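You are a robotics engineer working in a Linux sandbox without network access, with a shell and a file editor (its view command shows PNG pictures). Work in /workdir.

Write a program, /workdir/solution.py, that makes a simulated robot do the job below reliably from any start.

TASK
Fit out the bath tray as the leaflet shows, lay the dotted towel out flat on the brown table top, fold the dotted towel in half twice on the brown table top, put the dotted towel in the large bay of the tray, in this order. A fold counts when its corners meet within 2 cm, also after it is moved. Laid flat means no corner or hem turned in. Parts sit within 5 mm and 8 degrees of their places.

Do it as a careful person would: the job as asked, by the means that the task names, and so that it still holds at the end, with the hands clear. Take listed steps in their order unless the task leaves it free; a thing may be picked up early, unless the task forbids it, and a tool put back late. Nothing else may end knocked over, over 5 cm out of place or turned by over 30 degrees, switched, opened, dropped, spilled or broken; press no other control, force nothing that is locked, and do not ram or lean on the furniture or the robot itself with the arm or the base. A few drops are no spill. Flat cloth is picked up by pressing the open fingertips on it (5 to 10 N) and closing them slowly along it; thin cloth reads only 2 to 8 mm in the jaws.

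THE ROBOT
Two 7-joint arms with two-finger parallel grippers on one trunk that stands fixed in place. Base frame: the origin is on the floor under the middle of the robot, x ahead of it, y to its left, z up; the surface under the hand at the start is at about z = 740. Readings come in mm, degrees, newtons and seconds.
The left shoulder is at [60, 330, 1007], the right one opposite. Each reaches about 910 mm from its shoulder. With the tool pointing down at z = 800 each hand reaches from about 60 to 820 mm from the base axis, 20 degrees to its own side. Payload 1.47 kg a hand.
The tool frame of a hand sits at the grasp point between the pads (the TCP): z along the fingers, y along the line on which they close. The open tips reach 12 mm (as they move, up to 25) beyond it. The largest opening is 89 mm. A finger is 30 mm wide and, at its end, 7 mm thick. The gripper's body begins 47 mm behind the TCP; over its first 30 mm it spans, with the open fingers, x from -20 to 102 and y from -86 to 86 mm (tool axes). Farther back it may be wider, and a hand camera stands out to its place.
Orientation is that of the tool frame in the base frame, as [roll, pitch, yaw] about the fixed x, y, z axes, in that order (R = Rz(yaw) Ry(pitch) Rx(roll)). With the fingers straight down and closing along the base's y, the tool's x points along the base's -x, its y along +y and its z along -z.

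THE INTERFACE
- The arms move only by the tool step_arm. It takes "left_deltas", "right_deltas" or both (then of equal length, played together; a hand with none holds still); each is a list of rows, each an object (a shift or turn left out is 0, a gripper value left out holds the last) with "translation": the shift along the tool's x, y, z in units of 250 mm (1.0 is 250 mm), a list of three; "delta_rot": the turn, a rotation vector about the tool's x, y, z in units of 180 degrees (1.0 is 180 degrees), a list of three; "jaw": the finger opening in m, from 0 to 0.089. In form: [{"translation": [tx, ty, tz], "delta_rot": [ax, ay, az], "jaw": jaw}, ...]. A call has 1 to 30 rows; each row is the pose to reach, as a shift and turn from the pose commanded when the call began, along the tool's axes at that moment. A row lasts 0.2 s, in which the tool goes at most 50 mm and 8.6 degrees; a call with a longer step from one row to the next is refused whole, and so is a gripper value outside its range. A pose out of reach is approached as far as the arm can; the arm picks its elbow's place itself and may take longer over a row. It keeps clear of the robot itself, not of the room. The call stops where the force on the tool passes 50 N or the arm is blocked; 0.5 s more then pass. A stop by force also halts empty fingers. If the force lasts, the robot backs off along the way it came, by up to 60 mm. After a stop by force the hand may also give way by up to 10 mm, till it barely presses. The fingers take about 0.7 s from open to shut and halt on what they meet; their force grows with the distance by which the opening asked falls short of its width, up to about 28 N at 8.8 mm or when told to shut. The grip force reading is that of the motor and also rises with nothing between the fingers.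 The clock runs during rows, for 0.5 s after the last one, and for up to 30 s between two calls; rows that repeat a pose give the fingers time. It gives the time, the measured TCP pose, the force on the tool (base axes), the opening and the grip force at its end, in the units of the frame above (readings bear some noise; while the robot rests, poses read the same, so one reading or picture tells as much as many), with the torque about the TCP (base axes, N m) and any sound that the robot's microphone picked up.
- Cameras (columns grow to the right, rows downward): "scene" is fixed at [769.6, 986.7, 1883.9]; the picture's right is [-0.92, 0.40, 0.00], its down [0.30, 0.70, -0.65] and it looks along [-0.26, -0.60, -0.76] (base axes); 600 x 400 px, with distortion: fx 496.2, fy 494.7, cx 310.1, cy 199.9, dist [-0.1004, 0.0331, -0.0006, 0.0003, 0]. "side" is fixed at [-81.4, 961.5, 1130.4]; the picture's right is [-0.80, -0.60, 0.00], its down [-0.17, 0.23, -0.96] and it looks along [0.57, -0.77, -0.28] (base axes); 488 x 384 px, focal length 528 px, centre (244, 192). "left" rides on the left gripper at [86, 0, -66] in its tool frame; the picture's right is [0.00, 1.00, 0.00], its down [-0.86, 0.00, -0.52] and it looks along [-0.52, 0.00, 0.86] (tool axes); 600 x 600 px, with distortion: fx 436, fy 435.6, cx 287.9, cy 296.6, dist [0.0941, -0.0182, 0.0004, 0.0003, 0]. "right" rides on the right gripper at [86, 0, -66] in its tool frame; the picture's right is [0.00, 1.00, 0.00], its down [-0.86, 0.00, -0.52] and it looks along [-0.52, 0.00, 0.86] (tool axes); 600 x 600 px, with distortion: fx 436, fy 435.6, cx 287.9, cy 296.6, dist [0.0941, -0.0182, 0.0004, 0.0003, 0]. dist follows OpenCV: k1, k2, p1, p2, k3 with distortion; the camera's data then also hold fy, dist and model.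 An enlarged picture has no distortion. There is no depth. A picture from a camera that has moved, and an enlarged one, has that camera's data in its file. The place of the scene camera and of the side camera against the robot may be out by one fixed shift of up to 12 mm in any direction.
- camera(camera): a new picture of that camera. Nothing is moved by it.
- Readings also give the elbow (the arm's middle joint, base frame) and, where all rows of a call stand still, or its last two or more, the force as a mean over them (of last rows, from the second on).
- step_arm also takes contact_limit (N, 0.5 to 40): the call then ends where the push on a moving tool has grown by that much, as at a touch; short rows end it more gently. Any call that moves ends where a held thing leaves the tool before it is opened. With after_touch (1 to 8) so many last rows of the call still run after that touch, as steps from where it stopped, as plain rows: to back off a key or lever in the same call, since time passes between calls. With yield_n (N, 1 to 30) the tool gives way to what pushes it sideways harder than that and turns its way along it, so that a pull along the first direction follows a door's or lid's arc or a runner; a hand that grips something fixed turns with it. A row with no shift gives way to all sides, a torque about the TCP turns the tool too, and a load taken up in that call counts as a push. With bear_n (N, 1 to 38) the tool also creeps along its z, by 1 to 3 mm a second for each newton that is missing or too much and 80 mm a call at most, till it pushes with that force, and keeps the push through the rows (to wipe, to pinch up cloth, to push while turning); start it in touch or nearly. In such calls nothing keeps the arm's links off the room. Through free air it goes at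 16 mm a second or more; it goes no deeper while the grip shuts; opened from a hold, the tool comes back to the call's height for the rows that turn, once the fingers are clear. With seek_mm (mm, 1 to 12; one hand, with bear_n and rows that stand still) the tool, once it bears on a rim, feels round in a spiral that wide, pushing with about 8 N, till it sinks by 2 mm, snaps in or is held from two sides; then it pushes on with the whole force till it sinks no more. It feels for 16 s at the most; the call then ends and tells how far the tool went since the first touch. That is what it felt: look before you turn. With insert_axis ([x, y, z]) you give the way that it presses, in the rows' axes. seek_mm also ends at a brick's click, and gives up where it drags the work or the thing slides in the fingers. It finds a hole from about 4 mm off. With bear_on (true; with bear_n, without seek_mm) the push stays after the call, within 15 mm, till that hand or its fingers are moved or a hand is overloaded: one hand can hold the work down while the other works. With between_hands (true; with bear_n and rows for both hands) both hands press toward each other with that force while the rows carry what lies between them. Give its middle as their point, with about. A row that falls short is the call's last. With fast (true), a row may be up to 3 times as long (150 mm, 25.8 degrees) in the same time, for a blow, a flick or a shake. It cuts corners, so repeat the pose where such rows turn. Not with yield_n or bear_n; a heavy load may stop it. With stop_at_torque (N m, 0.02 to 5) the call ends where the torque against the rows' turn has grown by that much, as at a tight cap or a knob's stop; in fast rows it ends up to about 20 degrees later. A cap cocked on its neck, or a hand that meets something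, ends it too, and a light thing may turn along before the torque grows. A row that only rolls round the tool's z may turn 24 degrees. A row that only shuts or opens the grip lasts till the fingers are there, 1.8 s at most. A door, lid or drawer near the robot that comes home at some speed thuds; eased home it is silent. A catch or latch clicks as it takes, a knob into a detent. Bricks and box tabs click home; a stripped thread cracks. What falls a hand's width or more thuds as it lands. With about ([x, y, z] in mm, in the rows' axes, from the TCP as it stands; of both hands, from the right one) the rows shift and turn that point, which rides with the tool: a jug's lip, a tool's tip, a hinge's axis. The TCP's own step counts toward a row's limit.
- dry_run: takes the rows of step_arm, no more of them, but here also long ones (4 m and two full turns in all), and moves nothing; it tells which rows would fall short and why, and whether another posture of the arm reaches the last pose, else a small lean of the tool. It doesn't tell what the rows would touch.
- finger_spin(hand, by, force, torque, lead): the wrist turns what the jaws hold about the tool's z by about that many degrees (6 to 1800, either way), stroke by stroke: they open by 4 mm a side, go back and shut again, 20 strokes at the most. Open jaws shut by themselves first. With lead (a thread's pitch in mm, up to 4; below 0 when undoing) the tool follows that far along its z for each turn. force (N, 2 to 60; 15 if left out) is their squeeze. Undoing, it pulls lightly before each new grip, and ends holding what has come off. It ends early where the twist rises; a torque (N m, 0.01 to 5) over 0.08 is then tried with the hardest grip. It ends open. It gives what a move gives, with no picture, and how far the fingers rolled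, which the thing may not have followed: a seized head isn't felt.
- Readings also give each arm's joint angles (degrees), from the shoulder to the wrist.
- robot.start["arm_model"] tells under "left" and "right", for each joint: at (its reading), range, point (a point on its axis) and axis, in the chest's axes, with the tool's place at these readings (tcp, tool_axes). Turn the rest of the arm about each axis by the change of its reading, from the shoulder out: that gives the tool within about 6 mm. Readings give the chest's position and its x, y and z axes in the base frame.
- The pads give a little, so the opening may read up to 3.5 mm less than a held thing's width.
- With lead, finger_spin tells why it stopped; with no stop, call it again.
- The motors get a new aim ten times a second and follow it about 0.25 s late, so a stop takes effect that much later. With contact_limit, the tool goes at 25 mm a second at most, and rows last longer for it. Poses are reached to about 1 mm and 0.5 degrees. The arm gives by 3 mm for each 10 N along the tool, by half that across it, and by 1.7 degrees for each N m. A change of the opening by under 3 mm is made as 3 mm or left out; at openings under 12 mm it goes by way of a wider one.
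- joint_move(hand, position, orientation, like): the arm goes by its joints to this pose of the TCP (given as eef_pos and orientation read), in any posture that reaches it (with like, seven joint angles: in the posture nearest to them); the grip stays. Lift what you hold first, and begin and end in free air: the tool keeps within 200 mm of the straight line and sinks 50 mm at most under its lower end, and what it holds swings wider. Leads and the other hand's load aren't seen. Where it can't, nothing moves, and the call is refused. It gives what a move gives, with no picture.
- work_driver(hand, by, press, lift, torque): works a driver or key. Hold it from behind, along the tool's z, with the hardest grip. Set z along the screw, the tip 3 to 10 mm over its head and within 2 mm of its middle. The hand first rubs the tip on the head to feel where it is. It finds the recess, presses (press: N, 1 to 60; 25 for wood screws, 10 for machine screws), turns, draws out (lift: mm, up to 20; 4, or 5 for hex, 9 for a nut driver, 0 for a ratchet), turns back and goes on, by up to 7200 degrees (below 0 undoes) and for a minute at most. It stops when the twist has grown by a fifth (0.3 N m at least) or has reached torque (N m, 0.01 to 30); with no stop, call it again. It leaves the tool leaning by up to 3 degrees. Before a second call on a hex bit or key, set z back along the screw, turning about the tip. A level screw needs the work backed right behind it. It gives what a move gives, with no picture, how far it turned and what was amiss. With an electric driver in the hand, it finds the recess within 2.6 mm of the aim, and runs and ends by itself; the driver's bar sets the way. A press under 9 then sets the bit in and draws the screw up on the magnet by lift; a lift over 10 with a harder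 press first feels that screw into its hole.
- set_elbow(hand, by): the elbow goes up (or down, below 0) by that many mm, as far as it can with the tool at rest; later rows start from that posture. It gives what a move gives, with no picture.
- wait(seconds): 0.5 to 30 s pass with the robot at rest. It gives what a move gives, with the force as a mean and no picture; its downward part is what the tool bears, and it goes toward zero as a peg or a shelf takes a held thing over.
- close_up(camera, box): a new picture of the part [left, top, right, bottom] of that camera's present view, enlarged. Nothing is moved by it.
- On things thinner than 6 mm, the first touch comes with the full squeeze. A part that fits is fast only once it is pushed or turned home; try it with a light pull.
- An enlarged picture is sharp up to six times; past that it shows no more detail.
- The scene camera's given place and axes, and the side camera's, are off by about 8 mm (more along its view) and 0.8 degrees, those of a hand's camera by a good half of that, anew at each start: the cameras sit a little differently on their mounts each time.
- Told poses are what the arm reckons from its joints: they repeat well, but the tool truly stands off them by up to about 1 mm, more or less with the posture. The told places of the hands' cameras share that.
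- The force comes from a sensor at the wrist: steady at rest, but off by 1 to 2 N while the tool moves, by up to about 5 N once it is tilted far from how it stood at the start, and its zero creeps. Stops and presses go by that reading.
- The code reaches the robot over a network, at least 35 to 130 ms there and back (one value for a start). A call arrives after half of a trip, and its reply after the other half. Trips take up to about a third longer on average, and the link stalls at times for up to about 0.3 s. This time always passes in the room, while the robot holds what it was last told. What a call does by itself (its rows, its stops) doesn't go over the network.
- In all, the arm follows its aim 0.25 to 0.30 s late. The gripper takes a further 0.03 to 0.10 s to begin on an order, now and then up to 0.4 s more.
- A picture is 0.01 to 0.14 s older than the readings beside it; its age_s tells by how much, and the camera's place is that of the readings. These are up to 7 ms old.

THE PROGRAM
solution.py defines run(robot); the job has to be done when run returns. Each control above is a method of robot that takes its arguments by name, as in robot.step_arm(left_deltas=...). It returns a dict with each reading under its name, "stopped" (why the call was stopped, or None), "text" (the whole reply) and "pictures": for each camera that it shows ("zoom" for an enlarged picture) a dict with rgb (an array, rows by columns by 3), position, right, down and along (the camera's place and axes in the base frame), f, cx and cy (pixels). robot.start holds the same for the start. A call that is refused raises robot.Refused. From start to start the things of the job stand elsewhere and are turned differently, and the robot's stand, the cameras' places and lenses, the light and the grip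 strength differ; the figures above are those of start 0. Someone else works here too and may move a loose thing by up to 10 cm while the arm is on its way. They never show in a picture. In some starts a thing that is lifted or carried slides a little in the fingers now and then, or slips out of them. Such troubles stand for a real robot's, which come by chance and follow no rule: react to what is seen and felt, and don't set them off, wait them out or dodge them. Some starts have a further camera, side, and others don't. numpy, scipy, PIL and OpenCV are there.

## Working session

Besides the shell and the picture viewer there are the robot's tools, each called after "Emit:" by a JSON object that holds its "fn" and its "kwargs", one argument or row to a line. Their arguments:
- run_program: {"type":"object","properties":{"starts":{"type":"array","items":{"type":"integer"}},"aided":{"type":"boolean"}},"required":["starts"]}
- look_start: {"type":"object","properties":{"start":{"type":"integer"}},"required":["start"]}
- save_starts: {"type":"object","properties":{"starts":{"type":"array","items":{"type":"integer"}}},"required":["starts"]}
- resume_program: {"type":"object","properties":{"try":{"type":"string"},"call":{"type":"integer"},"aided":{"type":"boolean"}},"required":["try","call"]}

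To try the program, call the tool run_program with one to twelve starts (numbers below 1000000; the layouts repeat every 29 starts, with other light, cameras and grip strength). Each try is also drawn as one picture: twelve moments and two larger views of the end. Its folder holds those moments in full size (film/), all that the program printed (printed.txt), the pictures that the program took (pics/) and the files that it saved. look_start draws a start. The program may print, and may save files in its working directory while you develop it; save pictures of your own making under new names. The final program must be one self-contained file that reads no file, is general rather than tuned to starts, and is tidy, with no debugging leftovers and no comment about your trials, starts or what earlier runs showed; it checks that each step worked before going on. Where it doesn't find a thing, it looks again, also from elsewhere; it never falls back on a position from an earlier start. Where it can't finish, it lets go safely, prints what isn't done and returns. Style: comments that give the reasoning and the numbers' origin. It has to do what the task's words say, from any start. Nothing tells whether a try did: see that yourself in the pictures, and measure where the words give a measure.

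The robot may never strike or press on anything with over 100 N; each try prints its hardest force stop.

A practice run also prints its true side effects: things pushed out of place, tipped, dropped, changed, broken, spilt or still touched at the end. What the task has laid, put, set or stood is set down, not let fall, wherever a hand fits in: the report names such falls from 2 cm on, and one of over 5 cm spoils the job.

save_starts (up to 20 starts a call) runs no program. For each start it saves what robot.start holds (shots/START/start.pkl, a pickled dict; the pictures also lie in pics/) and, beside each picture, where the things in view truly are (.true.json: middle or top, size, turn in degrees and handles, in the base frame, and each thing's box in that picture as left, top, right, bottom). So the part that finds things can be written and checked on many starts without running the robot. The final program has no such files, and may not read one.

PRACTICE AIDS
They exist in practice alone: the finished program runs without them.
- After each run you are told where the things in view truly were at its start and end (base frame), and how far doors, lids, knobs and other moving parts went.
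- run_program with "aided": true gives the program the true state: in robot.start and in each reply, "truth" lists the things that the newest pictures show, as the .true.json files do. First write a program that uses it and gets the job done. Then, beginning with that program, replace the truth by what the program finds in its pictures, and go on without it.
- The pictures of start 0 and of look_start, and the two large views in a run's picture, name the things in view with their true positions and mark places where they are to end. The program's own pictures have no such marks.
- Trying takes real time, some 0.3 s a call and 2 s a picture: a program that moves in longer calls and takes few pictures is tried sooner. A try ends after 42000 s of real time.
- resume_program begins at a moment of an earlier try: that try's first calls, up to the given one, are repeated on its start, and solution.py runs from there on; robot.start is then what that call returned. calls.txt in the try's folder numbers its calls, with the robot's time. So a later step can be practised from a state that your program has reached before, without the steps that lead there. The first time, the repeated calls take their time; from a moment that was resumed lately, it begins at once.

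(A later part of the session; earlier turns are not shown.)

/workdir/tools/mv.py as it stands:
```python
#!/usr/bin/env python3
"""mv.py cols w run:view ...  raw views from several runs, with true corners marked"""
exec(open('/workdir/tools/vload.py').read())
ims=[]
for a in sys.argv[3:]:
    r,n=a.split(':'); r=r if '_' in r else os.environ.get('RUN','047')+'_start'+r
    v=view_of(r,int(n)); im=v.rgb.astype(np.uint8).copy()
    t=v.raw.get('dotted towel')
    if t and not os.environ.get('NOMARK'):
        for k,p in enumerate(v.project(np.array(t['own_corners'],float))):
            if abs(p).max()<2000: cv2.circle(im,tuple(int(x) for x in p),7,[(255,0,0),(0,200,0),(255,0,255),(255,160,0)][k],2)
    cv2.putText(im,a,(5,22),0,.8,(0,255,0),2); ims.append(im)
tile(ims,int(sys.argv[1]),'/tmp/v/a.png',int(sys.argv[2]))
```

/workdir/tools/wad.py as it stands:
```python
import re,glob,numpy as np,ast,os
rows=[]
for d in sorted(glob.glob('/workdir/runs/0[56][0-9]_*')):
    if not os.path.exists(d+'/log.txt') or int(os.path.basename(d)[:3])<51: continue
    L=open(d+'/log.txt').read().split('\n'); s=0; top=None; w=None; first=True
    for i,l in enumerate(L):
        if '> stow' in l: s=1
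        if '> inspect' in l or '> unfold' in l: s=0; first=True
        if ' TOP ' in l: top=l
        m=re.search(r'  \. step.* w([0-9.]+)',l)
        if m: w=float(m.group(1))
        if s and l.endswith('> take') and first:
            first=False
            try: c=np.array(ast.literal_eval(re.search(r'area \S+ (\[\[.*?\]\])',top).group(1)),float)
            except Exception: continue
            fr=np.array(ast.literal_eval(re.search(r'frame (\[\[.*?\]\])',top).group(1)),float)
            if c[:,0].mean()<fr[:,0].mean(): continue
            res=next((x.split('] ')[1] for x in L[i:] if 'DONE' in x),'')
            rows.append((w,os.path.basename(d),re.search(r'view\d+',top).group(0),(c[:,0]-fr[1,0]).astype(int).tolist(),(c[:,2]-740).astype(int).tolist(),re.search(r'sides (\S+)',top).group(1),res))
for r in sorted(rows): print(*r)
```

Emit:
{"fn": "run_program", "kwargs": {
  "starts": [476,477,478,479,480,481,482,483,484,485,486,487],
  "aided": true
}}

```text
start 476: the program ran to its end; ended at 905 s after 428 calls; force stops 0; side effects: tenugui is still touched; picture: runs/061_start476/film.png
truly, at the start (base frame, mm): bottle stand middle [481.0, 245.0, 765.0], turned 157.0 degrees; small shampoo bottle middle [471.0, 390.0, 785.0], turned 9.0 degrees; small conditioner bottle middle [711.0, 260.0, 785.0], turned -31.0 degrees; small body wash bottle middle [796.0, 383.0, 785.0], turned -74.0 degrees; blue soap dish middle [569.0, 394.0, 765.0], turned -91.0 degrees; yuzu soap middle [637.0, 216.0, 753.0], turned -176.0 degrees; dotted towel middle [572.0, 38.0, 760.0], its own corners [[589.0, 49.0, 741.0], [694.0, 27.0, 744.0], [485.0, -11.0, 768.0], [413.0, -6.0, 742.0]], 22% lying open; brown table top top [740.0, 0.0,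 740.0], turned -90.0 degrees; large bay of the tray top [575.0, -330.0, 746.0], turned -90.0 degrees; cypress bath tray middle [575.0, -300.0, 761.0], turned -90.0 degrees
truly, at the end (base frame, mm): bottle stand middle [620.0, -191.0, 771.0], turned 90.0 degrees; small shampoo bottle middle [668.0, -190.0, 791.0], turned -37.0 degrees; small conditioner bottle middle [621.0, -192.0, 791.0], turned -78.0 degrees; small body wash bottle middle [571.0, -191.0, 791.0], turned -102.0 degrees; blue soap dish middle [494.0, -193.0, 771.0], turned 90.0 degrees; yuzu soap middle [494.0, -195.0, 801.0], turned -90.0 degrees; dotted towel middle [482.0, 176.0, 926.0], its own corners [[474.0, 337.0, 1092.0], [477.0, 202.0, 815.0], [493.0, -2.0, 794.0], [476.0, 38.0, 1071.0]], 20% lying open; brown table top top [740.0, 0.0, 740.0], turned -90.0 degrees
EXC

start 477: the program ran to its end; ended at 1015 s after 459 calls; force stops 0; side effects: tenugui is still touched; picture: runs/061_start477/film.png
truly, at the start (base frame, mm): bottle stand middle [662.0, 353.0, 765.0], turned -160.0 degrees; small shampoo bottle middle [633.0, 150.0, 785.0], turned 17.0 degrees; small conditioner bottle middle [505.0, 346.0, 785.0], turned 101.0 degrees; small body wash bottle middle [566.0, 198.0, 785.0], turned 85.0 degrees; blue soap dish middle [469.0, 259.0, 765.0], turned -177.0 degrees; yuzu soap middle [709.0, 31.0, 753.0], turned -118.0 degrees; dotted towel middle [604.0, -66.0, 761.0], its own corners [[624.0, -74.0, 741.0], [692.0, -157.0, 756.0], [509.0, -42.0, 750.0], [454.0, -8.0, 742.0]], 22% lying open; brown table top top [740.0, -150.0, 740.0], turned -90.0 degrees; large bay of the tray top [575.0, -480.0, 746.0], turned -90.0 degrees
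truly, at the end (base frame, mm): bottle stand middle [622.0, -342.0, 771.0], turned -92.0 degrees; small shampoo bottle middle [671.0, -343.0, 791.0], turned -29.0 degrees; small conditioner bottle middle [622.0, -341.0, 791.0], turned 55.0 degrees; small body wash bottle middle [574.0, -341.0, 791.0], turned 42.0 degrees; blue soap dish middle [497.0, -339.0, 771.0], turned -92.0 degrees; yuzu soap middle [498.0, -339.0, 801.0], turned -91.0 degrees; dotted towel middle [501.0, 175.0, 928.0], its own corners [[470.0, 15.0, 1098.0], [428.0, 5.0, 780.0], [521.0, 382.0, 796.0], [477.0, 329.0, 1063.0]], 23% lying open; brown table top top [740.0, -150.0, 740.0], turned -90.0 degrees; large bay of the tray top [572.0, -479.0, 746.0], turned -92.0 degrees
EXC

start 478: the program ran to its end; ended at 887 s after 401 calls; force stops 0; side effects: tenugui is still touched; picture: runs/061_start478/film.png
truly, at the start (base frame, mm): bottle stand middle [423.0, 249.0, 765.0], turned -146.0 degrees; small shampoo bottle middle [602.0, 292.0, 785.0], turned -131.0 degrees; small conditioner bottle middle [706.0, 352.0, 785.0], turned 52.0 degrees; small body wash bottle middle [535.0, 245.0, 785.0], turned 42.0 degrees; blue soap dish middle [464.0, 437.0, 765.0], turned -133.0 degrees; yuzu soap middle [547.0, 156.0, 753.0], turned 16.0 degrees; dotted towel middle [502.0, 14.0, 760.0], its own corners [[527.0, 22.0, 741.0], [618.0, -38.0, 748.0], [395.0, 24.0, 756.0], [334.0, 52.0, 741.0]], 24% lying open; brown table top top [640.0, -50.0, 740.0], turned -90.0 degrees; large bay of the tray top [475.0, -380.0, 746.0], turned -90.0 degrees; cypress bath tray middle [475.0, -350.0, 761.0], turned -90.0 degrees
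truly, at the end (base frame, mm): bottle stand middle [521.0, -242.0, 771.0], turned 90.0 degrees; small shampoo bottle middle [569.0, -241.0, 791.0], turned 172.0 degrees; small conditioner bottle middle [522.0, -243.0, 791.0], turned -9.0 degrees; small body wash bottle middle [473.0, -243.0, 791.0], turned -2.0 degrees; blue soap dish middle [397.0, -242.0, 771.0], turned -90.0 degrees; yuzu soap middle [395.0, -243.0, 801.0], turned -90.0 degrees; dotted towel middle [538.0, 238.0, 749.0], its own corners [[502.0, 348.0, 741.0], [350.0, 319.0, 757.0], [598.0, 36.0, 741.0], [647.0, 177.0, 741.0]], 54% lying open; brown table top top [640.0, -50.0, 740.0], turned -90.0 degrees; large bay of the tray top [475.0, -380.0, 746.0], turned -90.0 degrees; leaflet middle [854.0, 25.0, 873.0], turned -85.0 degrees
EXC

start 479: the program ran to its end; ended at 853 s after 390 calls; force stops 0; side effects: none; picture: runs/061_start479/film.png
truly, at the start (base frame, mm): bottle stand middle [554.0, 248.0, 765.0], turned 1.0 degrees; small shampoo bottle middle [399.0, 428.0, 785.0], turned -31.0 degrees; small conditioner bottle middle [573.0, 454.0, 785.0], turned -48.0 degrees; small body wash bottle middle [663.0, 451.0, 785.0], turned -42.0 degrees; blue soap dish middle [696.0, 352.0, 765.0], turned 69.0 degrees; yuzu soap middle [400.0, 212.0, 753.0], turned -24.0 degrees; dotted towel middle [575.0, 34.0, 761.0], its own corners [[593.0, 33.0, 741.0], [662.0, -46.0, 744.0], [471.0, 23.0, 771.0], [419.0, 50.0, 742.0]], 22% lying open; brown table top top [690.0, 0.0, 740.0], turned -90.0 degrees; large bay of the tray top [525.0, -330.0, 746.0], turned -90.0 degrees; cypress bath tray middle [525.0, -300.0, 761.0], turned -90.0 degrees
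truly, at the end (base frame, mm): bottle stand middle [573.0, -192.0, 771.0], turned 90.0 degrees; small shampoo bottle middle [621.0, -193.0, 791.0], turned -63.0 degrees; small conditioner bottle middle [572.0, -192.0, 791.0], turned -82.0 degrees; small body wash bottle middle [525.0, -193.0, 791.0], turned -58.0 degrees; blue soap dish middle [447.0, -192.0, 771.0], turned -90.0 degrees; yuzu soap middle [448.0, -192.0, 801.0], turned -90.0 degrees; dotted towel middle [479.0, 198.0, 741.0], its own corners [[637.0, 396.0, 746.0], [324.0, 390.0, 728.0], [320.0, 71.0, 735.0], [641.0, 78.0, 746.0]], 88% lying open; brown table top top [690.0, 0.0, 740.0], turned -90.0 degrees; large bay of the tray top [525.0, -330.0, 746.0], turned -90.0 degrees; cypress bath tray middle [525.0, -300.0, 761.0], turned -90.0 degrees
EXC

start 480: the program ran to its end; ended at 889 s after 416 calls; force stops 0; side effects: none; picture: runs/061_start480/film.png
truly, at the start (base frame, mm): bottle stand middle [327.0, 305.0, 765.0], turned -35.0 degrees; small shampoo bottle middle [482.0, 505.0, 785.0], turned 42.0 degrees; small conditioner bottle middle [515.0, 155.0, 785.0], turned -93.0 degrees; small body wash bottle middle [699.0, 339.0, 785.0], turned -128.0 degrees; blue soap dish middle [723.0, 251.0, 765.0], turned -112.0 degrees; yuzu soap middle [686.0, 495.0, 753.0], turned 144.0 degrees; dotted towel middle [451.0, 15.0, 762.0], its own corners [[486.0, 4.0, 744.0], [555.0, -59.0, 754.0], [359.0, 4.0, 756.0], [300.0, 47.0, 741.0]], 22% lying open; brown table top top [590.0, 0.0, 740.0], turned -90.0 degrees; large bay of the tray top [425.0, -330.0, 746.0], turned -90.0 degrees; leaflet middle [707.0, -90.0, 873.0], turned -80.0 degrees; cypress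 bath tray middle [425.0, -300.0, 761.0], turned -90.0 degrees
truly, at the end (base frame, mm): bottle stand middle [471.0, -190.0, 771.0], turned -90.0 degrees; small shampoo bottle middle [518.0, -190.0, 791.0], turned -7.0 degrees; small conditioner bottle middle [470.0, -190.0, 791.0], turned -135.0 degrees; small body wash bottle middle [422.0, -191.0, 791.0], turned -172.0 degrees; blue soap dish middle [345.0, -191.0, 771.0], turned 90.0 degrees; yuzu soap middle [347.0, -191.0, 801.0], turned 90.0 degrees; dotted towel middle [478.0, 283.0, 744.0], its own corners [[300.0, 423.0, 747.0], [567.0, 478.0, 766.0], [413.0, 153.0, 742.0], [442.0, 36.0, 741.0]], 66% lying open; brown table top top [590.0, 0.0, 740.0], turned -90.0 degrees; large bay of the tray top [425.0, -330.0, 746.0], turned -90.0 degrees; cypress bath tray middle [425.0, -300.0, 761.0], turned -90.0 degrees
EXC

start 481: the program ran to its end; ended at 910 s after 409 calls; force stops 0; side effects: tenugui is still touched; picture: runs/061_start481/film.png
truly, at the start (base frame, mm): bottle stand middle [513.0, 156.0, 765.0], turned 82.0 degrees; small shampoo bottle middle [758.0, 296.0, 785.0], turned 21.0 degrees; small conditioner bottle middle [657.0, 393.0, 785.0], turned 85.0 degrees; small body wash bottle middle [694.0, 173.0, 785.0], turned 105.0 degrees; blue soap dish middle [686.0, 270.0, 765.0], turned 168.0 degrees; yuzu soap middle [882.0, 335.0, 753.0], turned -49.0 degrees; dotted towel middle [602.0, 6.0, 762.0], its own corners [[626.0, 10.0, 741.0], [705.0, -62.0, 746.0], [528.0, 41.0, 759.0], [441.0, 28.0, 741.0]], 21% lying open; brown table top top [740.0, -50.0, 740.0], turned -90.0 degrees; large bay of the tray top [575.0, -380.0, 746.0], turned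 -90.0 degrees; cypress bath tray middle [575.0, -350.0, 761.0], turned -90.0 degrees
truly, at the end (base frame, mm): bottle stand middle [623.0, -242.0, 771.0], turned 90.0 degrees; small shampoo bottle middle [671.0, -243.0, 791.0], turned -9.0 degrees; small conditioner bottle middle [623.0, -243.0, 791.0], turned 56.0 degrees; small body wash bottle middle [575.0, -242.0, 791.0], turned 93.0 degrees; blue soap dish middle [498.0, -242.0, 771.0], turned 90.0 degrees; yuzu soap middle [498.0, -241.0, 801.0], turned -90.0 degrees; dotted towel middle [483.0, 215.0, 1004.0], its own corners [[476.0, 170.0, 819.0], [463.0, 28.0, 1079.0], [486.0, 314.0, 1078.0], [468.0, 298.0, 901.0]], 18% lying open; brown table top top [740.0, -50.0, 740.0], turned -90.0 degrees; large bay of the tray top [576.0, -380.0, 746.0], turned -90.0 degrees
EXC

start 482: the program ran to its end; ended at 926 s after 414 calls; force stops 0; side effects: tenugui is still touched; picture: runs/061_start482/film.png
truly, at the start (base frame, mm): bottle stand middle [439.0, 316.0, 765.0], turned -89.0 degrees; small shampoo bottle middle [423.0, 465.0, 785.0], turned 150.0 degrees; small conditioner bottle middle [429.0, 242.0, 785.0], turned 57.0 degrees; small body wash bottle middle [496.0, 414.0, 785.0], turned 30.0 degrees; blue soap dish middle [663.0, 318.0, 765.0], turned 67.0 degrees; yuzu soap middle [728.0, 462.0, 753.0], turned -159.0 degrees; dotted towel middle [564.0, 29.0, 760.0], its own corners [[571.0, 30.0, 741.0], [669.0, -25.0, 746.0], [464.0, 15.0, 760.0], [398.0, 48.0, 741.0]], 23% lying open; brown table top top [690.0, 0.0, 740.0], turned -90.0 degrees; large bay of the tray top [525.0, -330.0, 746.0], turned -90.0 degrees; cypress bath tray middle [525.0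, -300.0, 761.0], turned -90.0 degrees
truly, at the end (base frame, mm): bottle stand middle [573.0, -195.0, 771.0], turned -90.0 degrees; small shampoo bottle middle [621.0, -195.0, 791.0], turned 89.0 degrees; small conditioner bottle middle [573.0, -196.0, 791.0], turned -5.0 degrees; blue soap dish middle [447.0, -192.0, 771.0], turned -91.0 degrees; yuzu soap middle [446.0, -191.0, 801.0], turned -91.0 degrees; dotted towel middle [617.0, 238.0, 745.0], its own corners [[518.0, 319.0, 741.0], [656.0, 414.0, 744.0], [422.0, 172.0, 742.0], [666.0, 27.0, 755.0]], 57% lying open; brown table top top [690.0, 0.0, 740.0], turned -90.0 degrees; large bay of the tray top [524.0, -332.0, 746.0], turned -91.0 degrees; leaflet middle [882.0, -51.0, 873.0], turned -90.0 degrees; cypress bath tray middle [524.0, -302.0, 761.0], turned -91.0 degrees
EXC

start 483: the program ran to its end; ended at 945 s after 414 calls; force stops 0; side effects: none; picture: runs/061_start483/film.png
truly, at the start (base frame, mm): bottle stand middle [560.0, 264.0, 765.0], turned 62.0 degrees; small shampoo bottle middle [463.0, 110.0, 785.0], turned -75.0 degrees; small conditioner bottle middle [756.0, 428.0, 785.0], turned -168.0 degrees; small body wash bottle middle [446.0, 312.0, 785.0], turned 171.0 degrees; blue soap dish middle [697.0, 240.0, 765.0], turned -165.0 degrees; yuzu soap middle [610.0, 385.0, 753.0], turned -116.0 degrees; dotted towel middle [615.0, 30.0, 760.0], its own corners [[628.0, 36.0, 741.0], [725.0, -12.0, 747.0], [557.0, 1.0, 755.0], [442.0, 10.0, 742.0]], 24% lying open; brown table top top [740.0, -100.0, 740.0], turned -90.0 degrees; large bay of the tray top [575.0, -430.0, 746.0], turned -90.0 degrees; cypress bath tray middle [575.0, -400.0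, 761.0], turned -90.0 degrees; folded blue t-shirt middle [572.0, 975.0, 771.0], turned -89.0 degrees; folded blue t-shirt middle [575.0, 980.0, 750.0], turned -91.0 degrees
truly, at the end (base frame, mm): bottle stand middle [624.0, -292.0, 771.0], turned 90.0 degrees; small shampoo bottle middle [672.0, -292.0, 791.0], turned -117.0 degrees; small conditioner bottle middle [624.0, -292.0, 791.0], turned 177.0 degrees; small body wash bottle middle [575.0, -292.0, 791.0], turned 153.0 degrees; blue soap dish middle [498.0, -292.0, 771.0], turned -90.0 degrees; yuzu soap middle [499.0, -293.0, 801.0], turned -90.0 degrees; dotted towel middle [600.0, 177.0, 741.0], its own corners [[755.0, 12.0, 741.0], [431.0, 32.0, 742.0], [452.0, 389.0, 741.0], [770.0, 368.0, 745.0]], 92% lying open; brown table top top [740.0, -100.0, 740.0], turned -90.0 degrees; large bay of the tray top [576.0, -429.0, 746.0], turned -90.0 degrees; cypress bath tray middle [577.0, -399.0, 761.0], turned -90.0 degrees; leaflet middle [927.0, -47.0, 873.0], turned -96.0 degrees
EXC

start 484: the program ran to its end; ended at 980 s after 422 calls; force stops 0; side effects: tenugui is still touched; picture: runs/061_start484/film.png
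truly, at the start (base frame, mm): bottle stand middle [467.0, 221.0, 765.0], turned -10.0 degrees; small shampoo bottle middle [549.0, 373.0, 785.0], turned 178.0 degrees; small conditioner bottle middle [565.0, 451.0, 785.0], turned -113.0 degrees; small body wash bottle middle [636.0, 386.0, 785.0], turned 4.0 degrees; blue soap dish middle [754.0, 434.0, 765.0], turned 131.0 degrees; yuzu soap middle [716.0, 191.0, 753.0], turned 26.0 degrees; dotted towel middle [548.0, 5.0, 761.0], its own corners [[566.0, 15.0, 741.0], [676.0, -17.0, 753.0], [457.0, -33.0, 743.0], [377.0, 7.0, 741.0]], 23% lying open; brown table top top [690.0, -50.0, 740.0], turned -90.0 degrees; large bay of the tray top [525.0, -380.0, 746.0], turned -90.0 degrees; cypress bath tray middle [525.0, -350.0, 761.0], turned -90.0 degrees
truly, at the end (base frame, mm): bottle stand middle [572.0, -240.0, 771.0], turned -91.0 degrees; small shampoo bottle middle [621.0, -241.0, 791.0], turned 134.0 degrees; small conditioner bottle middle [571.0, -239.0, 791.0], turned -155.0 degrees; small body wash bottle middle [524.0, -240.0, 791.0], turned -27.0 degrees; blue soap dish middle [445.0, -237.0, 771.0], turned 89.0 degrees; yuzu soap middle [444.0, -236.0, 801.0], turned 90.0 degrees; dotted towel middle [515.0, -14.0, 754.0], its own corners [[547.0, 127.0, 771.0], [527.0, -71.0, 757.0], [534.0, -80.0, 762.0], [516.0, -102.0, 768.0]], 25% lying open; brown table top top [690.0, -50.0, 740.0], turned -90.0 degrees; large bay of the tray top [523.0, -377.0, 746.0], turned -91.0 degrees; cypress bath tray middle [523.0, -347.0, 761.0], turned -91.0 degrees; leaflet middle [868.0, -141.0, 873.0], turned -98.0 degrees
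EXC

start 485: the program ran to its end; ended at 1041 s after 479 calls; force stops 0; side effects: tenugui is still touched; picture: runs/061_start485/film.png
truly, at the start (base frame, mm): bottle stand middle [484.0, 80.0, 765.0], turned -175.0 degrees; small shampoo bottle middle [597.0, 446.0, 785.0], turned 161.0 degrees; small conditioner bottle middle [593.0, 334.0, 785.0], turned 106.0 degrees; small body wash bottle middle [463.0, 275.0, 785.0], turned -165.0 degrees; blue soap dish middle [790.0, 138.0, 765.0], turned 160.0 degrees; yuzu soap middle [623.0, 179.0, 753.0], turned 59.0 degrees; dotted towel middle [593.0, -70.0, 760.0], its own corners [[623.0, -70.0, 741.0], [693.0, -141.0, 749.0], [520.0, -51.0, 752.0], [427.0, -26.0, 741.0]], 25% lying open; brown table top top [740.0, -150.0, 740.0], turned -90.0 degrees; large bay of the tray top [575.0, -480.0, 746.0], turned -90.0 degrees; cypress bath tray middle [575.0, -450.0, 761.0], turned -90.0 degrees
truly, at the end (base frame, mm): bottle stand middle [622.0, -341.0, 771.0], turned 90.0 degrees; small shampoo bottle middle [670.0, -340.0, 791.0], turned 117.0 degrees; small conditioner bottle middle [622.0, -341.0, 791.0], turned 64.0 degrees; small body wash bottle middle [574.0, -342.0, 791.0], turned 155.0 degrees; blue soap dish middle [497.0, -341.0, 771.0], turned -90.0 degrees; yuzu soap middle [497.0, -341.0, 801.0], turned 89.0 degrees; dotted towel middle [571.0, -38.0, 750.0], its own corners [[471.0, -133.0, 741.0], [552.0, -255.0, 751.0], [671.0, -75.0, 741.0], [567.0, 127.0, 747.0]], 51% lying open; brown table top top [740.0, -150.0, 740.0], turned -90.0 degrees; large bay of the tray top [575.0, -479.0, 746.0], turned -90.0 degrees; cypress bath tray middle [575.0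, -449.0, 761.0], turned -90.0 degrees; leaflet middle [950.0, -138.0, 873.0], turned -91.0 degrees
EXC

start 486: the program ran to its end; ended at 968 s after 438 calls; force stops 0; side effects: tenugui is still touched; picture: runs/061_start486/film.png
truly, at the start (base frame, mm): bottle stand middle [528.0, 181.0, 765.0], turned -92.0 degrees; small shampoo bottle middle [689.0, 30.0, 785.0], turned 103.0 degrees; small conditioner bottle middle [804.0, 296.0, 785.0], turned -24.0 degrees; small body wash bottle middle [537.0, 283.0, 785.0], turned -93.0 degrees; blue soap dish middle [497.0, 82.0, 765.0], turned 50.0 degrees; yuzu soap middle [689.0, 264.0, 753.0], turned 99.0 degrees; dotted towel middle [613.0, -132.0, 763.0], its own corners [[629.0, -132.0, 741.0], [741.0, -152.0, 752.0], [527.0, -165.0, 761.0], [445.0, -146.0, 742.0]], 22% lying open; brown table top top [740.0, -150.0, 740.0], turned -90.0 degrees; large bay of the tray top [575.0, -480.0, 746.0], turned -90.0 degrees; cypress bath tray middle [575.0, -450.0, 761.0], turned -90.0 degrees
truly, at the end (base frame, mm): bottle stand middle [621.0, -340.0, 771.0], turned -90.0 degrees; small shampoo bottle middle [668.0, -340.0, 791.0], turned 76.0 degrees; small conditioner bottle middle [620.0, -340.0, 791.0], turned -53.0 degrees; small body wash bottle middle [572.0, -341.0, 791.0], turned -121.0 degrees; blue soap dish middle [496.0, -340.0, 771.0], turned 90.0 degrees; yuzu soap middle [496.0, -340.0, 801.0], turned 90.0 degrees; dotted towel middle [517.0, -44.0, 744.0], its own corners [[476.0, 146.0, 766.0], [377.0, 126.0, 748.0], [484.0, -250.0, 756.0], [547.0, -204.0, 753.0]], 49% lying open; brown table top top [740.0, -150.0, 740.0], turned -90.0 degrees; large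 bay of the tray top [574.0, -479.0, 746.0], turned -90.0 degrees; cypress bath tray middle [574.0, -449.0, 761.0], turned -90.0 degrees; leaflet middle [855.0, -91.0, 873.0], turned -86.0 degrees
EXC

start 487: the program ran to its end; ended at 909 s after 414 calls; force stops 0; side effects: tenugui is still touched; picture: runs/061_start487/film.png
truly, at the start (base frame, mm): bottle stand middle [558.0, 143.0, 765.0], turned -45.0 degrees; small shampoo bottle middle [504.0, 333.0, 785.0], turned -161.0 degrees; small conditioner bottle middle [709.0, 282.0, 785.0], turned -16.0 degrees; small body wash bottle middle [731.0, 47.0, 785.0], turned -162.0 degrees; blue soap dish middle [616.0, 273.0, 765.0], turned 98.0 degrees; yuzu soap middle [689.0, 382.0, 753.0], turned 11.0 degrees; dotted towel middle [634.0, 9.0, 763.0], its own corners [[656.0, -3.0, 741.0], [748.0, 1.0, 755.0], [556.0, 43.0, 767.0], [495.0, 33.0, 741.0]], 18% lying open; brown table top top [740.0, -100.0, 740.0], turned -90.0 degrees; large bay of the tray top [575.0, -430.0, 746.0], turned -90.0 degrees; cypress bath tray middle [575.0, -400.0, 761.0], turned -90.0 degrees
truly, at the end (base frame, mm): bottle stand middle [621.0, -291.0, 771.0], turned -90.0 degrees; small shampoo bottle middle [668.0, -290.0, 791.0], turned 171.0 degrees; small conditioner bottle middle [621.0, -290.0, 791.0], turned -45.0 degrees; small body wash bottle middle [573.0, -291.0, 791.0], turned 171.0 degrees; blue soap dish middle [497.0, -292.0, 771.0], turned 90.0 degrees; yuzu soap middle [498.0, -291.0, 801.0], turned 90.0 degrees; dotted towel middle [471.0, 172.0, 743.0], its own corners [[381.0, -11.0, 770.0], [377.0, -10.0, 767.0], [419.0, 379.0, 741.0], [426.0, 379.0, 754.0]],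 48% lying open; brown table top top [740.0, -100.0, 740.0], turned -90.0 degrees; large bay of the tray top [575.0, -430.0, 746.0], turned -90.0 degrees; cypress bath tray middle [575.0, -400.0, 761.0], turned -90.0 degrees; leaflet middle [940.0, -110.0, 873.0], turned -88.0 degrees
EXC
```

```bash
cd /workdir; python3 tools/seq.py '061_*'; for d in runs/061_*; do echo "== $d"; grep -E "PAT|askew (stow|insp)|DONE|REFOLD" $d/log.txt | cut -c1-170; done
```

```text
061_476 r3C l1 =440 | l0C =345 sm ir ir sm FOLD1(1243r) F2 st st sw st UNFOLD(v72) r1? D | rx l0? =182 D | r3C l0 CUT
061_477 l3C !the_towel_has_moved. l3 !the_towel_has_moved. l3? r1? =422 | l2C r1 =305 sm | r1? l2C =331 sm | l3? r0? =299 sm ir ir sm ir sm |near =329 sm ir sm sm ir sm |near CUT
061_478 r3C l1 =440 | l0C =351 sm ir ir sm FOLD1(1232r) F2 ir F2 st st sw st in in DONE[17.8/10.0 2239r] UNFOLD(v77) r3? D | rxC lx =244 CUT
061_479 r3C lx =304 sm | l0C r3 =341 sm | l1C rx =285 sm | r3? l0C =318 sm | l1C rxC =287 sm | r3? l0C =302 sm |near CUT
061_480 r3? l1 =439 | l0C =346 sm ir sm FOLD1(1253r) F2 st st sw st in in NOTDONE[28.5/26.2 2218r] UNFOLD(v76) r3? D | r2? l1 =397 sm CUT
061_481 l3C r1C =440 | l2C =357 sm ir ir sm FOLD1(1259r) F2 ir F2 st st sw st in in DONE[15.6/10.0 2221r] UNFOLD(v78) r1? D | l2 r1? CUT
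061_482 r3C l1C =439 | l0C =356 sm ir sm ir sm FOLD1(1350r) F2 st st sw st in in DONE[15.7/14.9 2262r] UNFOLD(v78) r3? D | r3?C lx =390 CUT
061_483 l3 r1C =439 | l2C =357 sm ir sm |near =327 sm | l2C r1 =315 sm |near =324 sm | l2C r1 =299 sm | r0? l3C =316 sm ir sm sm |near CUT
061_484 r3 l1 =440 | l0C =349 sm ir sm sm FOLD1(1496r) F2 st st sw st UNFOLD(v79) r3? D | rx l0C CUT
061_485 l3C r1 =439 | l2C =335 sm ir ir sm sm FOLD1(1502r) F2 st st sw st in in DONE[19.9/13.9 2454r] UNFOLD(v94) r3? D | lxC CUT
061_486 r3 l1 !the_towel_has_moved. r3? l1 =441 | l0C =363 sm ir sm ir sm |near =368 sm ir sm FOLD1(1726r) F2 st st sw st UNFOLD(v82) r3 D | lx CUT
061_487 rx l1 =439 | l0C =365 sm | r1C l0C =285 sm | l3C r1? =439 | l2C =348 sm ir sm sm ir sm FOLD1(2359r) F2 CUT
== runs/061_start476
[328 677s 1793r] PAT left [427.7,61.7] gap 20.3 xy 20.1 [[429,64,741],[425,59,747],[443,68,750],[430,55,751]]
[358 752s 1981r] REFOLD may_refold
== runs/061_start477
== runs/061_start478
[319 697s 1870r] PAT left [336.2,63.4] gap 14.6 xy 11.7 [[339,63,741],[339,63,753],[342,67,754],[336,57,754]]
[355 788s 2211r] PAT right [385.1,-465.9] gap 18.8 xy 10.0 [[394,-468,747],[387,-461,755],[386,-462,757],[396,-463,765]]
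[362 799s 2239r] DONE hems False gap 17.8 xy 10.0
== runs/061_start479
== runs/061_start480
[319 669s 1848r] PAT left [284.7,66.4] gap 17.8 xy 10.8 [[292,62,741],[290,67,743],[288,65,743],[286,57,757]]
[359 770s 2194r] PAT right [323.3,-417.4] gap 28.5 xy 25.0 [[330,-421,748],[324,-413,748],[324,-409,750],[348,-416,763]]
[366 780s 2218r] REFOLD may_refold
[366 780s 2218r] NOTDONE hems False gap 28.5 xy 26.2
== runs/061_start481
[328 721s 1863r] PAT left [427.5,74.1] gap 18.7 xy 13.0 [[428,72,759],[427,64,756],[433,72,741],[438,71,746]]
[365 816s 2193r] PAT right [490.4,-468.0] gap 16.4 xy 10.0 [[491,-467,761],[498,-468,760],[497,-469,747],[490,-462,747]]
[372 827s 2221r] DONE hems False gap 15.6 xy 10.0
== runs/061_start482
[333 738s 1918r] PAT left [387.2,72.7] gap 14.0 xy 13.4 [[394,68,741],[392,69,742],[395,74,747],[389,62,751]]
[369 830s 2235r] PAT right [426.5,-415.8] gap 16.8 xy 14.9 [[440,-417,747],[435,-411,747],[429,-407,752],[438,-408,761]]
[376 841s 2262r] DONE hems False gap 15.7 xy 14.9
== runs/061_start483
== runs/061_start484
[355 813s 2090r] PAT left [381.2,60.4] gap 17.2 xy 10.0 [[388,60,741],[383,59,742],[380,60,743],[382,52,755]]
[384 888s 2272r] REFOLD may_refold
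== runs/061_start485
[407 876s 2093r] PAT left [439.9,71.5] gap 19.3 xy 17.9 [[448,76,751],[444,64,760],[441,63,741],[440,60,744]]
[444 972s 2429r] PAT right [483.1,-567.7] gap 20.7 xy 13.9 [[482,-561,757],[495,-566,765],[493,-563,747],[490,-557,747]]
[451 983s 2454r] DONE hems False gap 19.9 xy 13.9
== runs/061_start486
[379 826s 2274r] PAT left [413.0,63.1] gap 20.8 xy 20.2 [[422,62,745],[421,63,741],[434,62,751],[441,66,746]]
[408 897s 2448r] REFOLD may_refold
== runs/061_start487
```

```bash
cd /workdir; for d in runs/061_start47[68] runs/061_start48[012456]; do echo "== $d"; grep -E "askew" $d/log.txt | tail -3 | cut -c1-130; done; python3 tools/wad.py '061_*' 2>&1 | cut -c1-200 | tail -12; for s in 479 483 477; do echo == $s; grep -E "TOP view|STRETCHED" runs/061_start$s/log.txt | cut -c1-150; done
```

```text
== runs/061_start476
[292 601s 1444r]   askew gap 5.0 [-1.1,-1.6] 0.3 -2.4 gap 408.4 xy 408.2
[292 601s 1445r]   askew gap 5.0 [-0.3,1.4] 1.0 -1.6 gap 408.4 xy 408.2
[336 690s 1824r]   askew gap 9.4 [3.1,-5.6] 2.9 -3.9 gap 21.4 xy 21.0
== runs/061_start478
[284 619s 1482r]   askew gap 7.0 [1.7,2.0] 3.0 -0.2 gap 408.4 xy 408.2
[326 708s 1900r]   askew gap 9.1 [1.3,-6.0] 2.6 -1.9 gap 13.7 xy 12.5
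[362 799s 2239r]   askew gap 12.5 [9.3,1.9] 4.9 1.5 gap 17.8 xy 10.0
== runs/061_start480
[284 595s 1479r]   askew gap 7.3 [-2.0,3.8] 1.9 -2.0 gap 413.2 xy 413.2
[327 682s 1874r]   askew gap 11.2 [-0.3,-8.1] 5.1 -0.6 gap 17.3 xy 10.8
[366 780s 2218r]   askew gap 27.8 [24.7,1.1] 9.2 5.7 gap 28.5 xy 26.2
== runs/061_start481
[294 645s 1512r]   askew gap 9.4 [5.2,-1.7] 5.4 -0.4 gap 407.2 xy 407.2
[336 734s 1895r]   askew gap 11.8 [0.2,-8.8] 4.3 -0.3 gap 17.1 xy 15.6
[372 827s 2221r]   askew gap 8.2 [4.9,-1.9] 3.4 -1.4 gap 15.6 xy 10.0
== runs/061_start482
[296 662s 1568r]   askew gap 6.9 [1.0,3.8] 1.6 0.0 gap 406.2 xy 406.1
[340 749s 1941r]   askew gap 12.8 [1.3,-9.7] 7.5 0.6 gap 14.7 xy 13.4
[376 841s 2262r]   askew gap 16.3 [10.1,8.6] 9.8 7.6 gap 15.7 xy 14.9
== runs/061_start484
[320 734s 1717r]   askew gap 4.5 [-1.4,0.2] 0.5 -0.1 gap 415.2 xy 415.2
[320 734s 1717r]   askew gap 7.7 [-2.2,4.2] 2.0 -2.6 gap 415.2 xy 415.2
[362 826s 2116r]   askew gap 10.1 [-0.8,-7.1] 1.4 -0.7 gap 16.3 xy 9.9
== runs/061_start485
[371 797s 1712r]   askew gap 7.9 [4.7,1.4] 2.8 -2.1 gap 410.2 xy 410.2
[415 888s 2125r]   askew gap 8.9 [1.9,-2.8] 4.9 1.2 gap 19.8 xy 18.9
[451 983s 2454r]   askew gap 14.9 [8.6,-1.1] 10.9 7.4 gap 19.9 xy 13.9
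== runs/061_start486
[343 749s 1940r]   askew gap 6.1 [1.8,2.5] 2.0 -1.0 gap 410.0 xy 410.0
[343 749s 1941r]   askew gap 9.1 [0.5,6.1] 1.3 -1.6 gap 410.0 xy 410.0
[386 838s 2304r]   askew gap 15.9 [12.7,-2.0] 10.2 -4.4 gap 20.8 xy 20.6
5.6 057_start370 view76 [204, 201, 207, 195] [1, 2, 3, 7] [204,203,158,163] DONE hems False gap 15.7 xy 15.6
7.5 055_start326 view74 [203, 208, 212, 133] [1, 2, 4, 6] [196,211,158,158] DONE hems False gap 15.7 xy 14.9
7.9 055_start330 view79 [218, 153, 201, 205] [7, 13, 1, 1] [193,219,164,163] NOTDONE hems False gap 133.0 xy 130.5
9.2 058_start407 view74 [205, 206, 208, 193] [1, 2, 5, 7] [198,207,160,172] DONE hems True gap 38.0 xy 36.6
9.2 060_start465 view73 [203, 205, 208, 195] [1, 2, 3, 10] [198,208,159,163] DONE hems True gap 101.1 xy 101.0
9.2 061_start484 view79 [204, 204, 204, 197] [1, 2, 3, 14] [201,204,159,161] 
9.3 051_start304 view1 [209, 195, 201, 204] [7, 12, 1, 2] [200,209,160,164] 
9.7 061_start476 view72 [204, 199, 156, 160] [1, 8, 3, 8] [204,202,161,163] 
10.0 060_start464 view73 [203, 200, 209, 194] [1, 9, 11, 6] [198,210,161,167] NOTDONE hems True gap 32.9 xy 32.8
10.4 059_start448 view83 [204, 198, 202, 204] [12, 21, 3, 6] [202,204,160,163] DONE hems True gap 30.5 xy 28.4
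11.2 059_start443 view83 [194, 194, 192, 203] [3, 1, 6, 1] [197,201,159,167] DONE hems True gap 22.2 xy 21.4
11.3 061_start486 view82 [200, 200, 182, 191] [4, 1, 9, 5] [188,199,159,171] 
== 479
[205 435s 663r] TOP view47 area 0.223 [[593,33,741],[662,-46,744],[471,23,771],[419,50,742]] open 0.22 top 807.0  frame [[208,-85],[308,172],[673,1],[
[225 482s 937r] STRETCHED 304.0 {right:2.8,left:3.6}
[239 511s 1102r] TOP view51 area 0.467 [[409,288,741],[602,295,741],[619,184,741],[675,30,757]] open 0.45 top 775.0  frame [[506,161],[349,374],[693,8
[241 512s 1104r] TOP view52 area 0.468 [[409,288,741],[602,295,741],[619,184,741],[675,30,757]] open 0.45 top 775.0  frame [[508,159],[348,374],[693,8
[257 548s 1355r] STRETCHED 341.6 {left:2.0,right:4.1}
[268 579s 1494r] TOP view55 area 0.889 [[684,397,741],[364,393,741],[400,116,742],[684,38,751]] open 0.86 top 760.0  frame [[378,55],[366,393],[696,15
[270 580s 1496r] TOP view56 area 0.887 [[684,397,741],[364,393,741],[400,116,742],[684,38,751]] open 0.86 top 760.0  frame [[378,55],[366,393],[696,14
[284 610s 1641r] STRETCHED 285.1 {left:2.4,right:2.8}
[295 641s 1779r] TOP view59 area 0.905 [[372,362,741],[670,336,754],[678,77,741],[384,7,754]] open 0.87 top 764.0  frame [[369,-22],[372,366],[690,19]
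[297 643s 1782r] TOP view60 area 0.903 [[372,362,741],[670,336,754],[678,77,741],[384,7,754]] open 0.87 top 764.0  frame [[369,-21],[372,366],[690,21]
[313 676s 1931r] STRETCHED 318.8 {right:3.2,left:2.0}
[324 708s 2071r] TOP view63 area 0.911 [[695,388,741],[376,377,741],[394,89,743],[680,37,751]] open 0.88 top 757.0  frame [[387,35],[374,382],[707,3],
[326 709s 2073r] TOP view64 area 0.907 [[695,388,741],[376,377,741],[394,89,743],[680,37,751]] open 0.88 top 757.0  frame [[387,35],[374,382],[706,5],
[342 739s 2226r] STRETCHED 287.3 {left:2.8,right:2.8}
[353 769s 2364r] TOP view67 area 0.885 [[372,371,741],[687,356,754],[692,76,741],[369,45,744]] open 0.85 top 755.0  frame [[370,1],[373,374],[694,18],
[355 772s 2367r] TOP view68 area 0.885 [[372,371,741],[687,356,754],[692,76,741],[369,45,744]] open 0.85 top 755.0  frame [[371,1],[372,374],[693,18],
[372 808s 2527r] STRETCHED 302.1 {right:2.8,left:2.0}
[383 837s 2659r] TOP view71 area 0.912 [[694,375,746],[377,372,741],[374,51,743],[697,59,746]] open 0.89 top 751.0  frame [[375,6],[375,377],[701,15],
== 483
[207 444s 675r] TOP view47 area 0.238 [[628,36,741],[725,-12,747],[557,1,755],[442,10,742]] open 0.24 top 803.0  frame [[419,-12],[254,176],[818,-119]
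[224 484s 886r] STRETCHED 439.0 {left:2.6,right:1.9}
[230 498s 963r] TOP view50 area 0.562 [[485,184,746],[701,9,743],[455,295,741],[725,460,744]] open 0.55 top 770.0  frame [[504,163],[612,404],[719,-8]
[238 516s 1062r] STRETCHED 357.4 {right:1.9,left:1.9}
[250 550s 1185r] TOP view52 area 0.944 [[416,51,754],[733,20,746],[743,388,741],[432,394,752]] open 0.92 top 757.0  frame [[410,24],[424,404],[730,6],
[256 563s 1210r] TOP view53 area 0.946 [[416,51,754],[733,20,746],[743,388,741],[430,398,747]] open 0.92 top 757.0  frame [[410,24],[425,404],[730,5],
[273 604s 1346r] STRETCHED 327.7 {right:2.9,left:2.6}
[284 634s 1473r] TOP view56 area 0.879 [[758,9,741],[443,0,747],[417,342,741],[738,351,744]] open 0.86 top 767.0  frame [[444,-7],[415,342],[764,-22],
[286 636s 1476r] TOP view57 area 0.878 [[758,9,741],[443,0,747],[417,342,741],[738,351,744]] open 0.86 top 767.0  frame [[444,-7],[416,343],[764,-22],
[300 668s 1633r] STRETCHED 315.1 {left:1.9,right:3.2}
[311 698s 1764r] TOP view60 area 0.924 [[427,-7,743],[736,-22,752],[739,348,741],[423,345,748]] open 0.9 top 762.0  frame [[427,-33],[419,351],[742,-1
[328 739s 1902r] STRETCHED 324.0 {right:3.2,left:2.9}
[339 770s 2034r] TOP view63 area 0.890 [[757,4,741],[446,-19,754],[411,333,741],[730,350,745]] open 0.87 top 768.0  frame [[444,-18],[411,334],[763,-2
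[341 772s 2036r] TOP view64 area 0.889 [[757,4,741],[446,-19,754],[411,333,741],[730,350,745]] open 0.87 top 768.0  frame [[444,-19],[411,333],[763,-2
[355 802s 2184r] STRETCHED 299.2 {left:1.9,right:3.5}
[366 833s 2330r] TOP view67 area 0.905 [[427,-15,743],[734,-25,751],[742,336,741],[427,336,749]] open 0.87 top 763.0  frame [[428,-42],[424,342],[744,
[368 835s 2332r] TOP view68 area 0.902 [[427,-15,743],[734,-25,751],[742,336,741],[427,336,749]] open 0.87 top 763.0  frame [[427,-41],[424,342],[742,
[383 868s 2463r] STRETCHED 316.5 {right:2.6,left:2.9}
[394 899s 2605r] TOP view71 area 0.938 [[747,3,741],[422,17,744],[428,372,741],[738,345,752]] open 0.91 top 753.0  frame [[421,-10],[427,371],[738,-20
[402 914s 2637r] TOP view73 area 0.951 [[757,14,741],[431,32,742],[446,390,741],[762,367,757]] open 0.93 top 757.0  frame [[432,7],[445,390],[750,-9],
[413 941s 2700r] TOP view74 area 0.942 [[755,12,741],[431,32,742],[452,389,741],[770,368,745]] open 0.92 top 755.0  frame [[432,7],[451,388],[746,-16]
== 477
[221 462s 679r] TOP view49 area 0.216 [[624,-74,741],[692,-157,756],[509,-42,750],[454,-8,742]] open 0.22 top 800.0  frame [[299,-88],[429,27],[686,-1
[239 499s 763r] TOP view52 area 0.218 [[624,-74,741],[692,-157,756],[506,-44,747],[466,-9,746]] open 0.22 top 800.0  frame [[347,-81],[437,31],[681,-1
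[257 538s 853r] TOP view55 area 0.224 [[624,-74,741],[692,-157,756],[505,-45,745],[480,-14,741]] open 0.22 top 800.0  frame [[362,-95],[472,75],[679,-
[274 578s 1106r] STRETCHED 422.4 {left:2.4,right:3.5}
[284 602s 1212r] TOP view58 area 0.550 [[527,150,748],[698,-47,746],[465,231,741],[717,416,741]] open 0.54 top 782.0  frame [[707,-42],[471,232],[902,
[300 637s 1405r] STRETCHED 305.8 {left:2.0,right:4.4}
[312 668s 1544r] TOP view61 area 0.743 [[488,62,747],[726,-39,766],[742,312,743],[440,284,761]] open 0.73 top 770.0  frame [[444,26],[416,308],[736,-5
[314 671s 1547r] TOP view62 area 0.744 [[488,62,747],[726,-39,766],[742,312,743],[440,284,761]] open 0.73 top 770.0  frame [[444,27],[416,309],[736,-5
[330 707s 1698r] STRETCHED 331.7 {right:10.8,left:2.0}
[342 736s 1815r] TOP view65 area 0.878 [[439,-12,750],[708,-31,765],[745,346,748],[445,323,762]] open 0.85 top 770.0  frame [[441,-37],[423,348],[728,
[344 738s 1818r] TOP view66 area 0.878 [[439,-12,750],[708,-31,765],[745,346,748],[445,323,762]] open 0.85 top 770.0  frame [[441,-36],[422,348],[728,
[358 770s 1970r] STRETCHED 299.0 {left:2.9,right:2.4}
[369 800s 2096r] TOP view69 area 0.926 [[752,8,743],[459,-33,765],[428,361,741],[735,341,741]] open 0.91 top 765.0  frame [[435,-26],[429,362],[748,-1
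[384 837s 2164r] TOP view71 area 0.946 [[773,23,742],[470,-13,762],[458,388,741],[768,365,741]] open 0.92 top 762.0  frame [[456,-13],[461,389],[769,1
[392 853s 2199r] TOP view73 area 0.946 [[798,46,742],[494,16,762],[490,417,741],[799,389,741]] open 0.92 top 762.0  frame [[480,16],[493,417],[793,23]
[409 896s 2351r] STRETCHED 329.7 {right:2.0,left:2.4}
[420 926s 2475r] TOP view76 area 1.000 [[430,-53,748],[735,-43,741],[744,358,747],[436,342,759]] open 0.97 top 759.0  frame [[432,-56],[423,359],[749,
[426 938s 2505r] TOP view77 area 1.008 [[429,-51,748],[735,-43,741],[743,362,747],[426,354,761]] open 0.97 top 761.0  frame [[431,-54],[420,361],[749,
[437 964s 2561r] TOP view78 area 1.014 [[429,-48,748],[746,-43,741],[746,369,743],[427,354,761]] open 0.99 top 761.0  frame [[432,-50],[422,361],[747,
[443 976s 2588r] TOP view79 area 1.017 [[429,-48,748],[746,-43,741],[745,369,743],[426,356,761]] open 0.99 top 761.0  frame [[434,-51],[423,362],[750,
```

```bash
cd /workdir; cat tools/cc2.py | head -20; python3 tools/mv.py 4 430 061_start479:55 061_start479:59 061_start479:63 061_start479:71 061_start483:52 061_start483:56 061_start483:60 061_start483:67 061_start477:65 061_start477:69 061_start477:73 061_start487:54 2>&1 | tail -3; ls -la /tmp/v/a.png
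```

```text
#!/usr/bin/env python3
"""cc2.py cols R run:view ...  raw crops round the mean of the true corners (or corner k with run:view:k)"""
exec(open('/workdir/tools/vload.py').read())
ims=[]; R=float(sys.argv[2])
for a in sys.argv[3:]:
    r,n,*k=a.split(':'); r=r if '_' in r else os.environ.get('RUN','057')+'_start'+r
    v=view_of(r,int(n)); c=np.array(v.raw['dotted towel']['own_corners'],float); m=c[int(k[0])] if k else c.mean(0)
    p=v.project(m); h=R/v.pixel_size(m); s=200/h
    im=cv2.warpAffine(v.rgb.astype(np.uint8),np.array([[s,0,200-s*p[0]],[0,s,200-s*p[1]]]),(400,400),flags=cv2.INTER_CUBIC)
    for j,q in enumerate((v.project(c)-p)*s+200):
        if abs(q).max()<2000: cv2.circle(im,tuple(int(x) for x in q),4,[(255,0,0),(0,200,0),(255,0,255),(255,160,0)][j],-1)
    cv2.putText(im,a+' '+str((c[:,2]-740).astype(int).tolist()).replace(' ',''),(5,22),0,.7,(0,255,0),2); ims.append(im)
tile(ims,int(sys.argv[1]),'/tmp/v/a.png')
-rw-r--r-- 1 agent agent 3208241 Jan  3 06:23 /tmp/v/a.png
```

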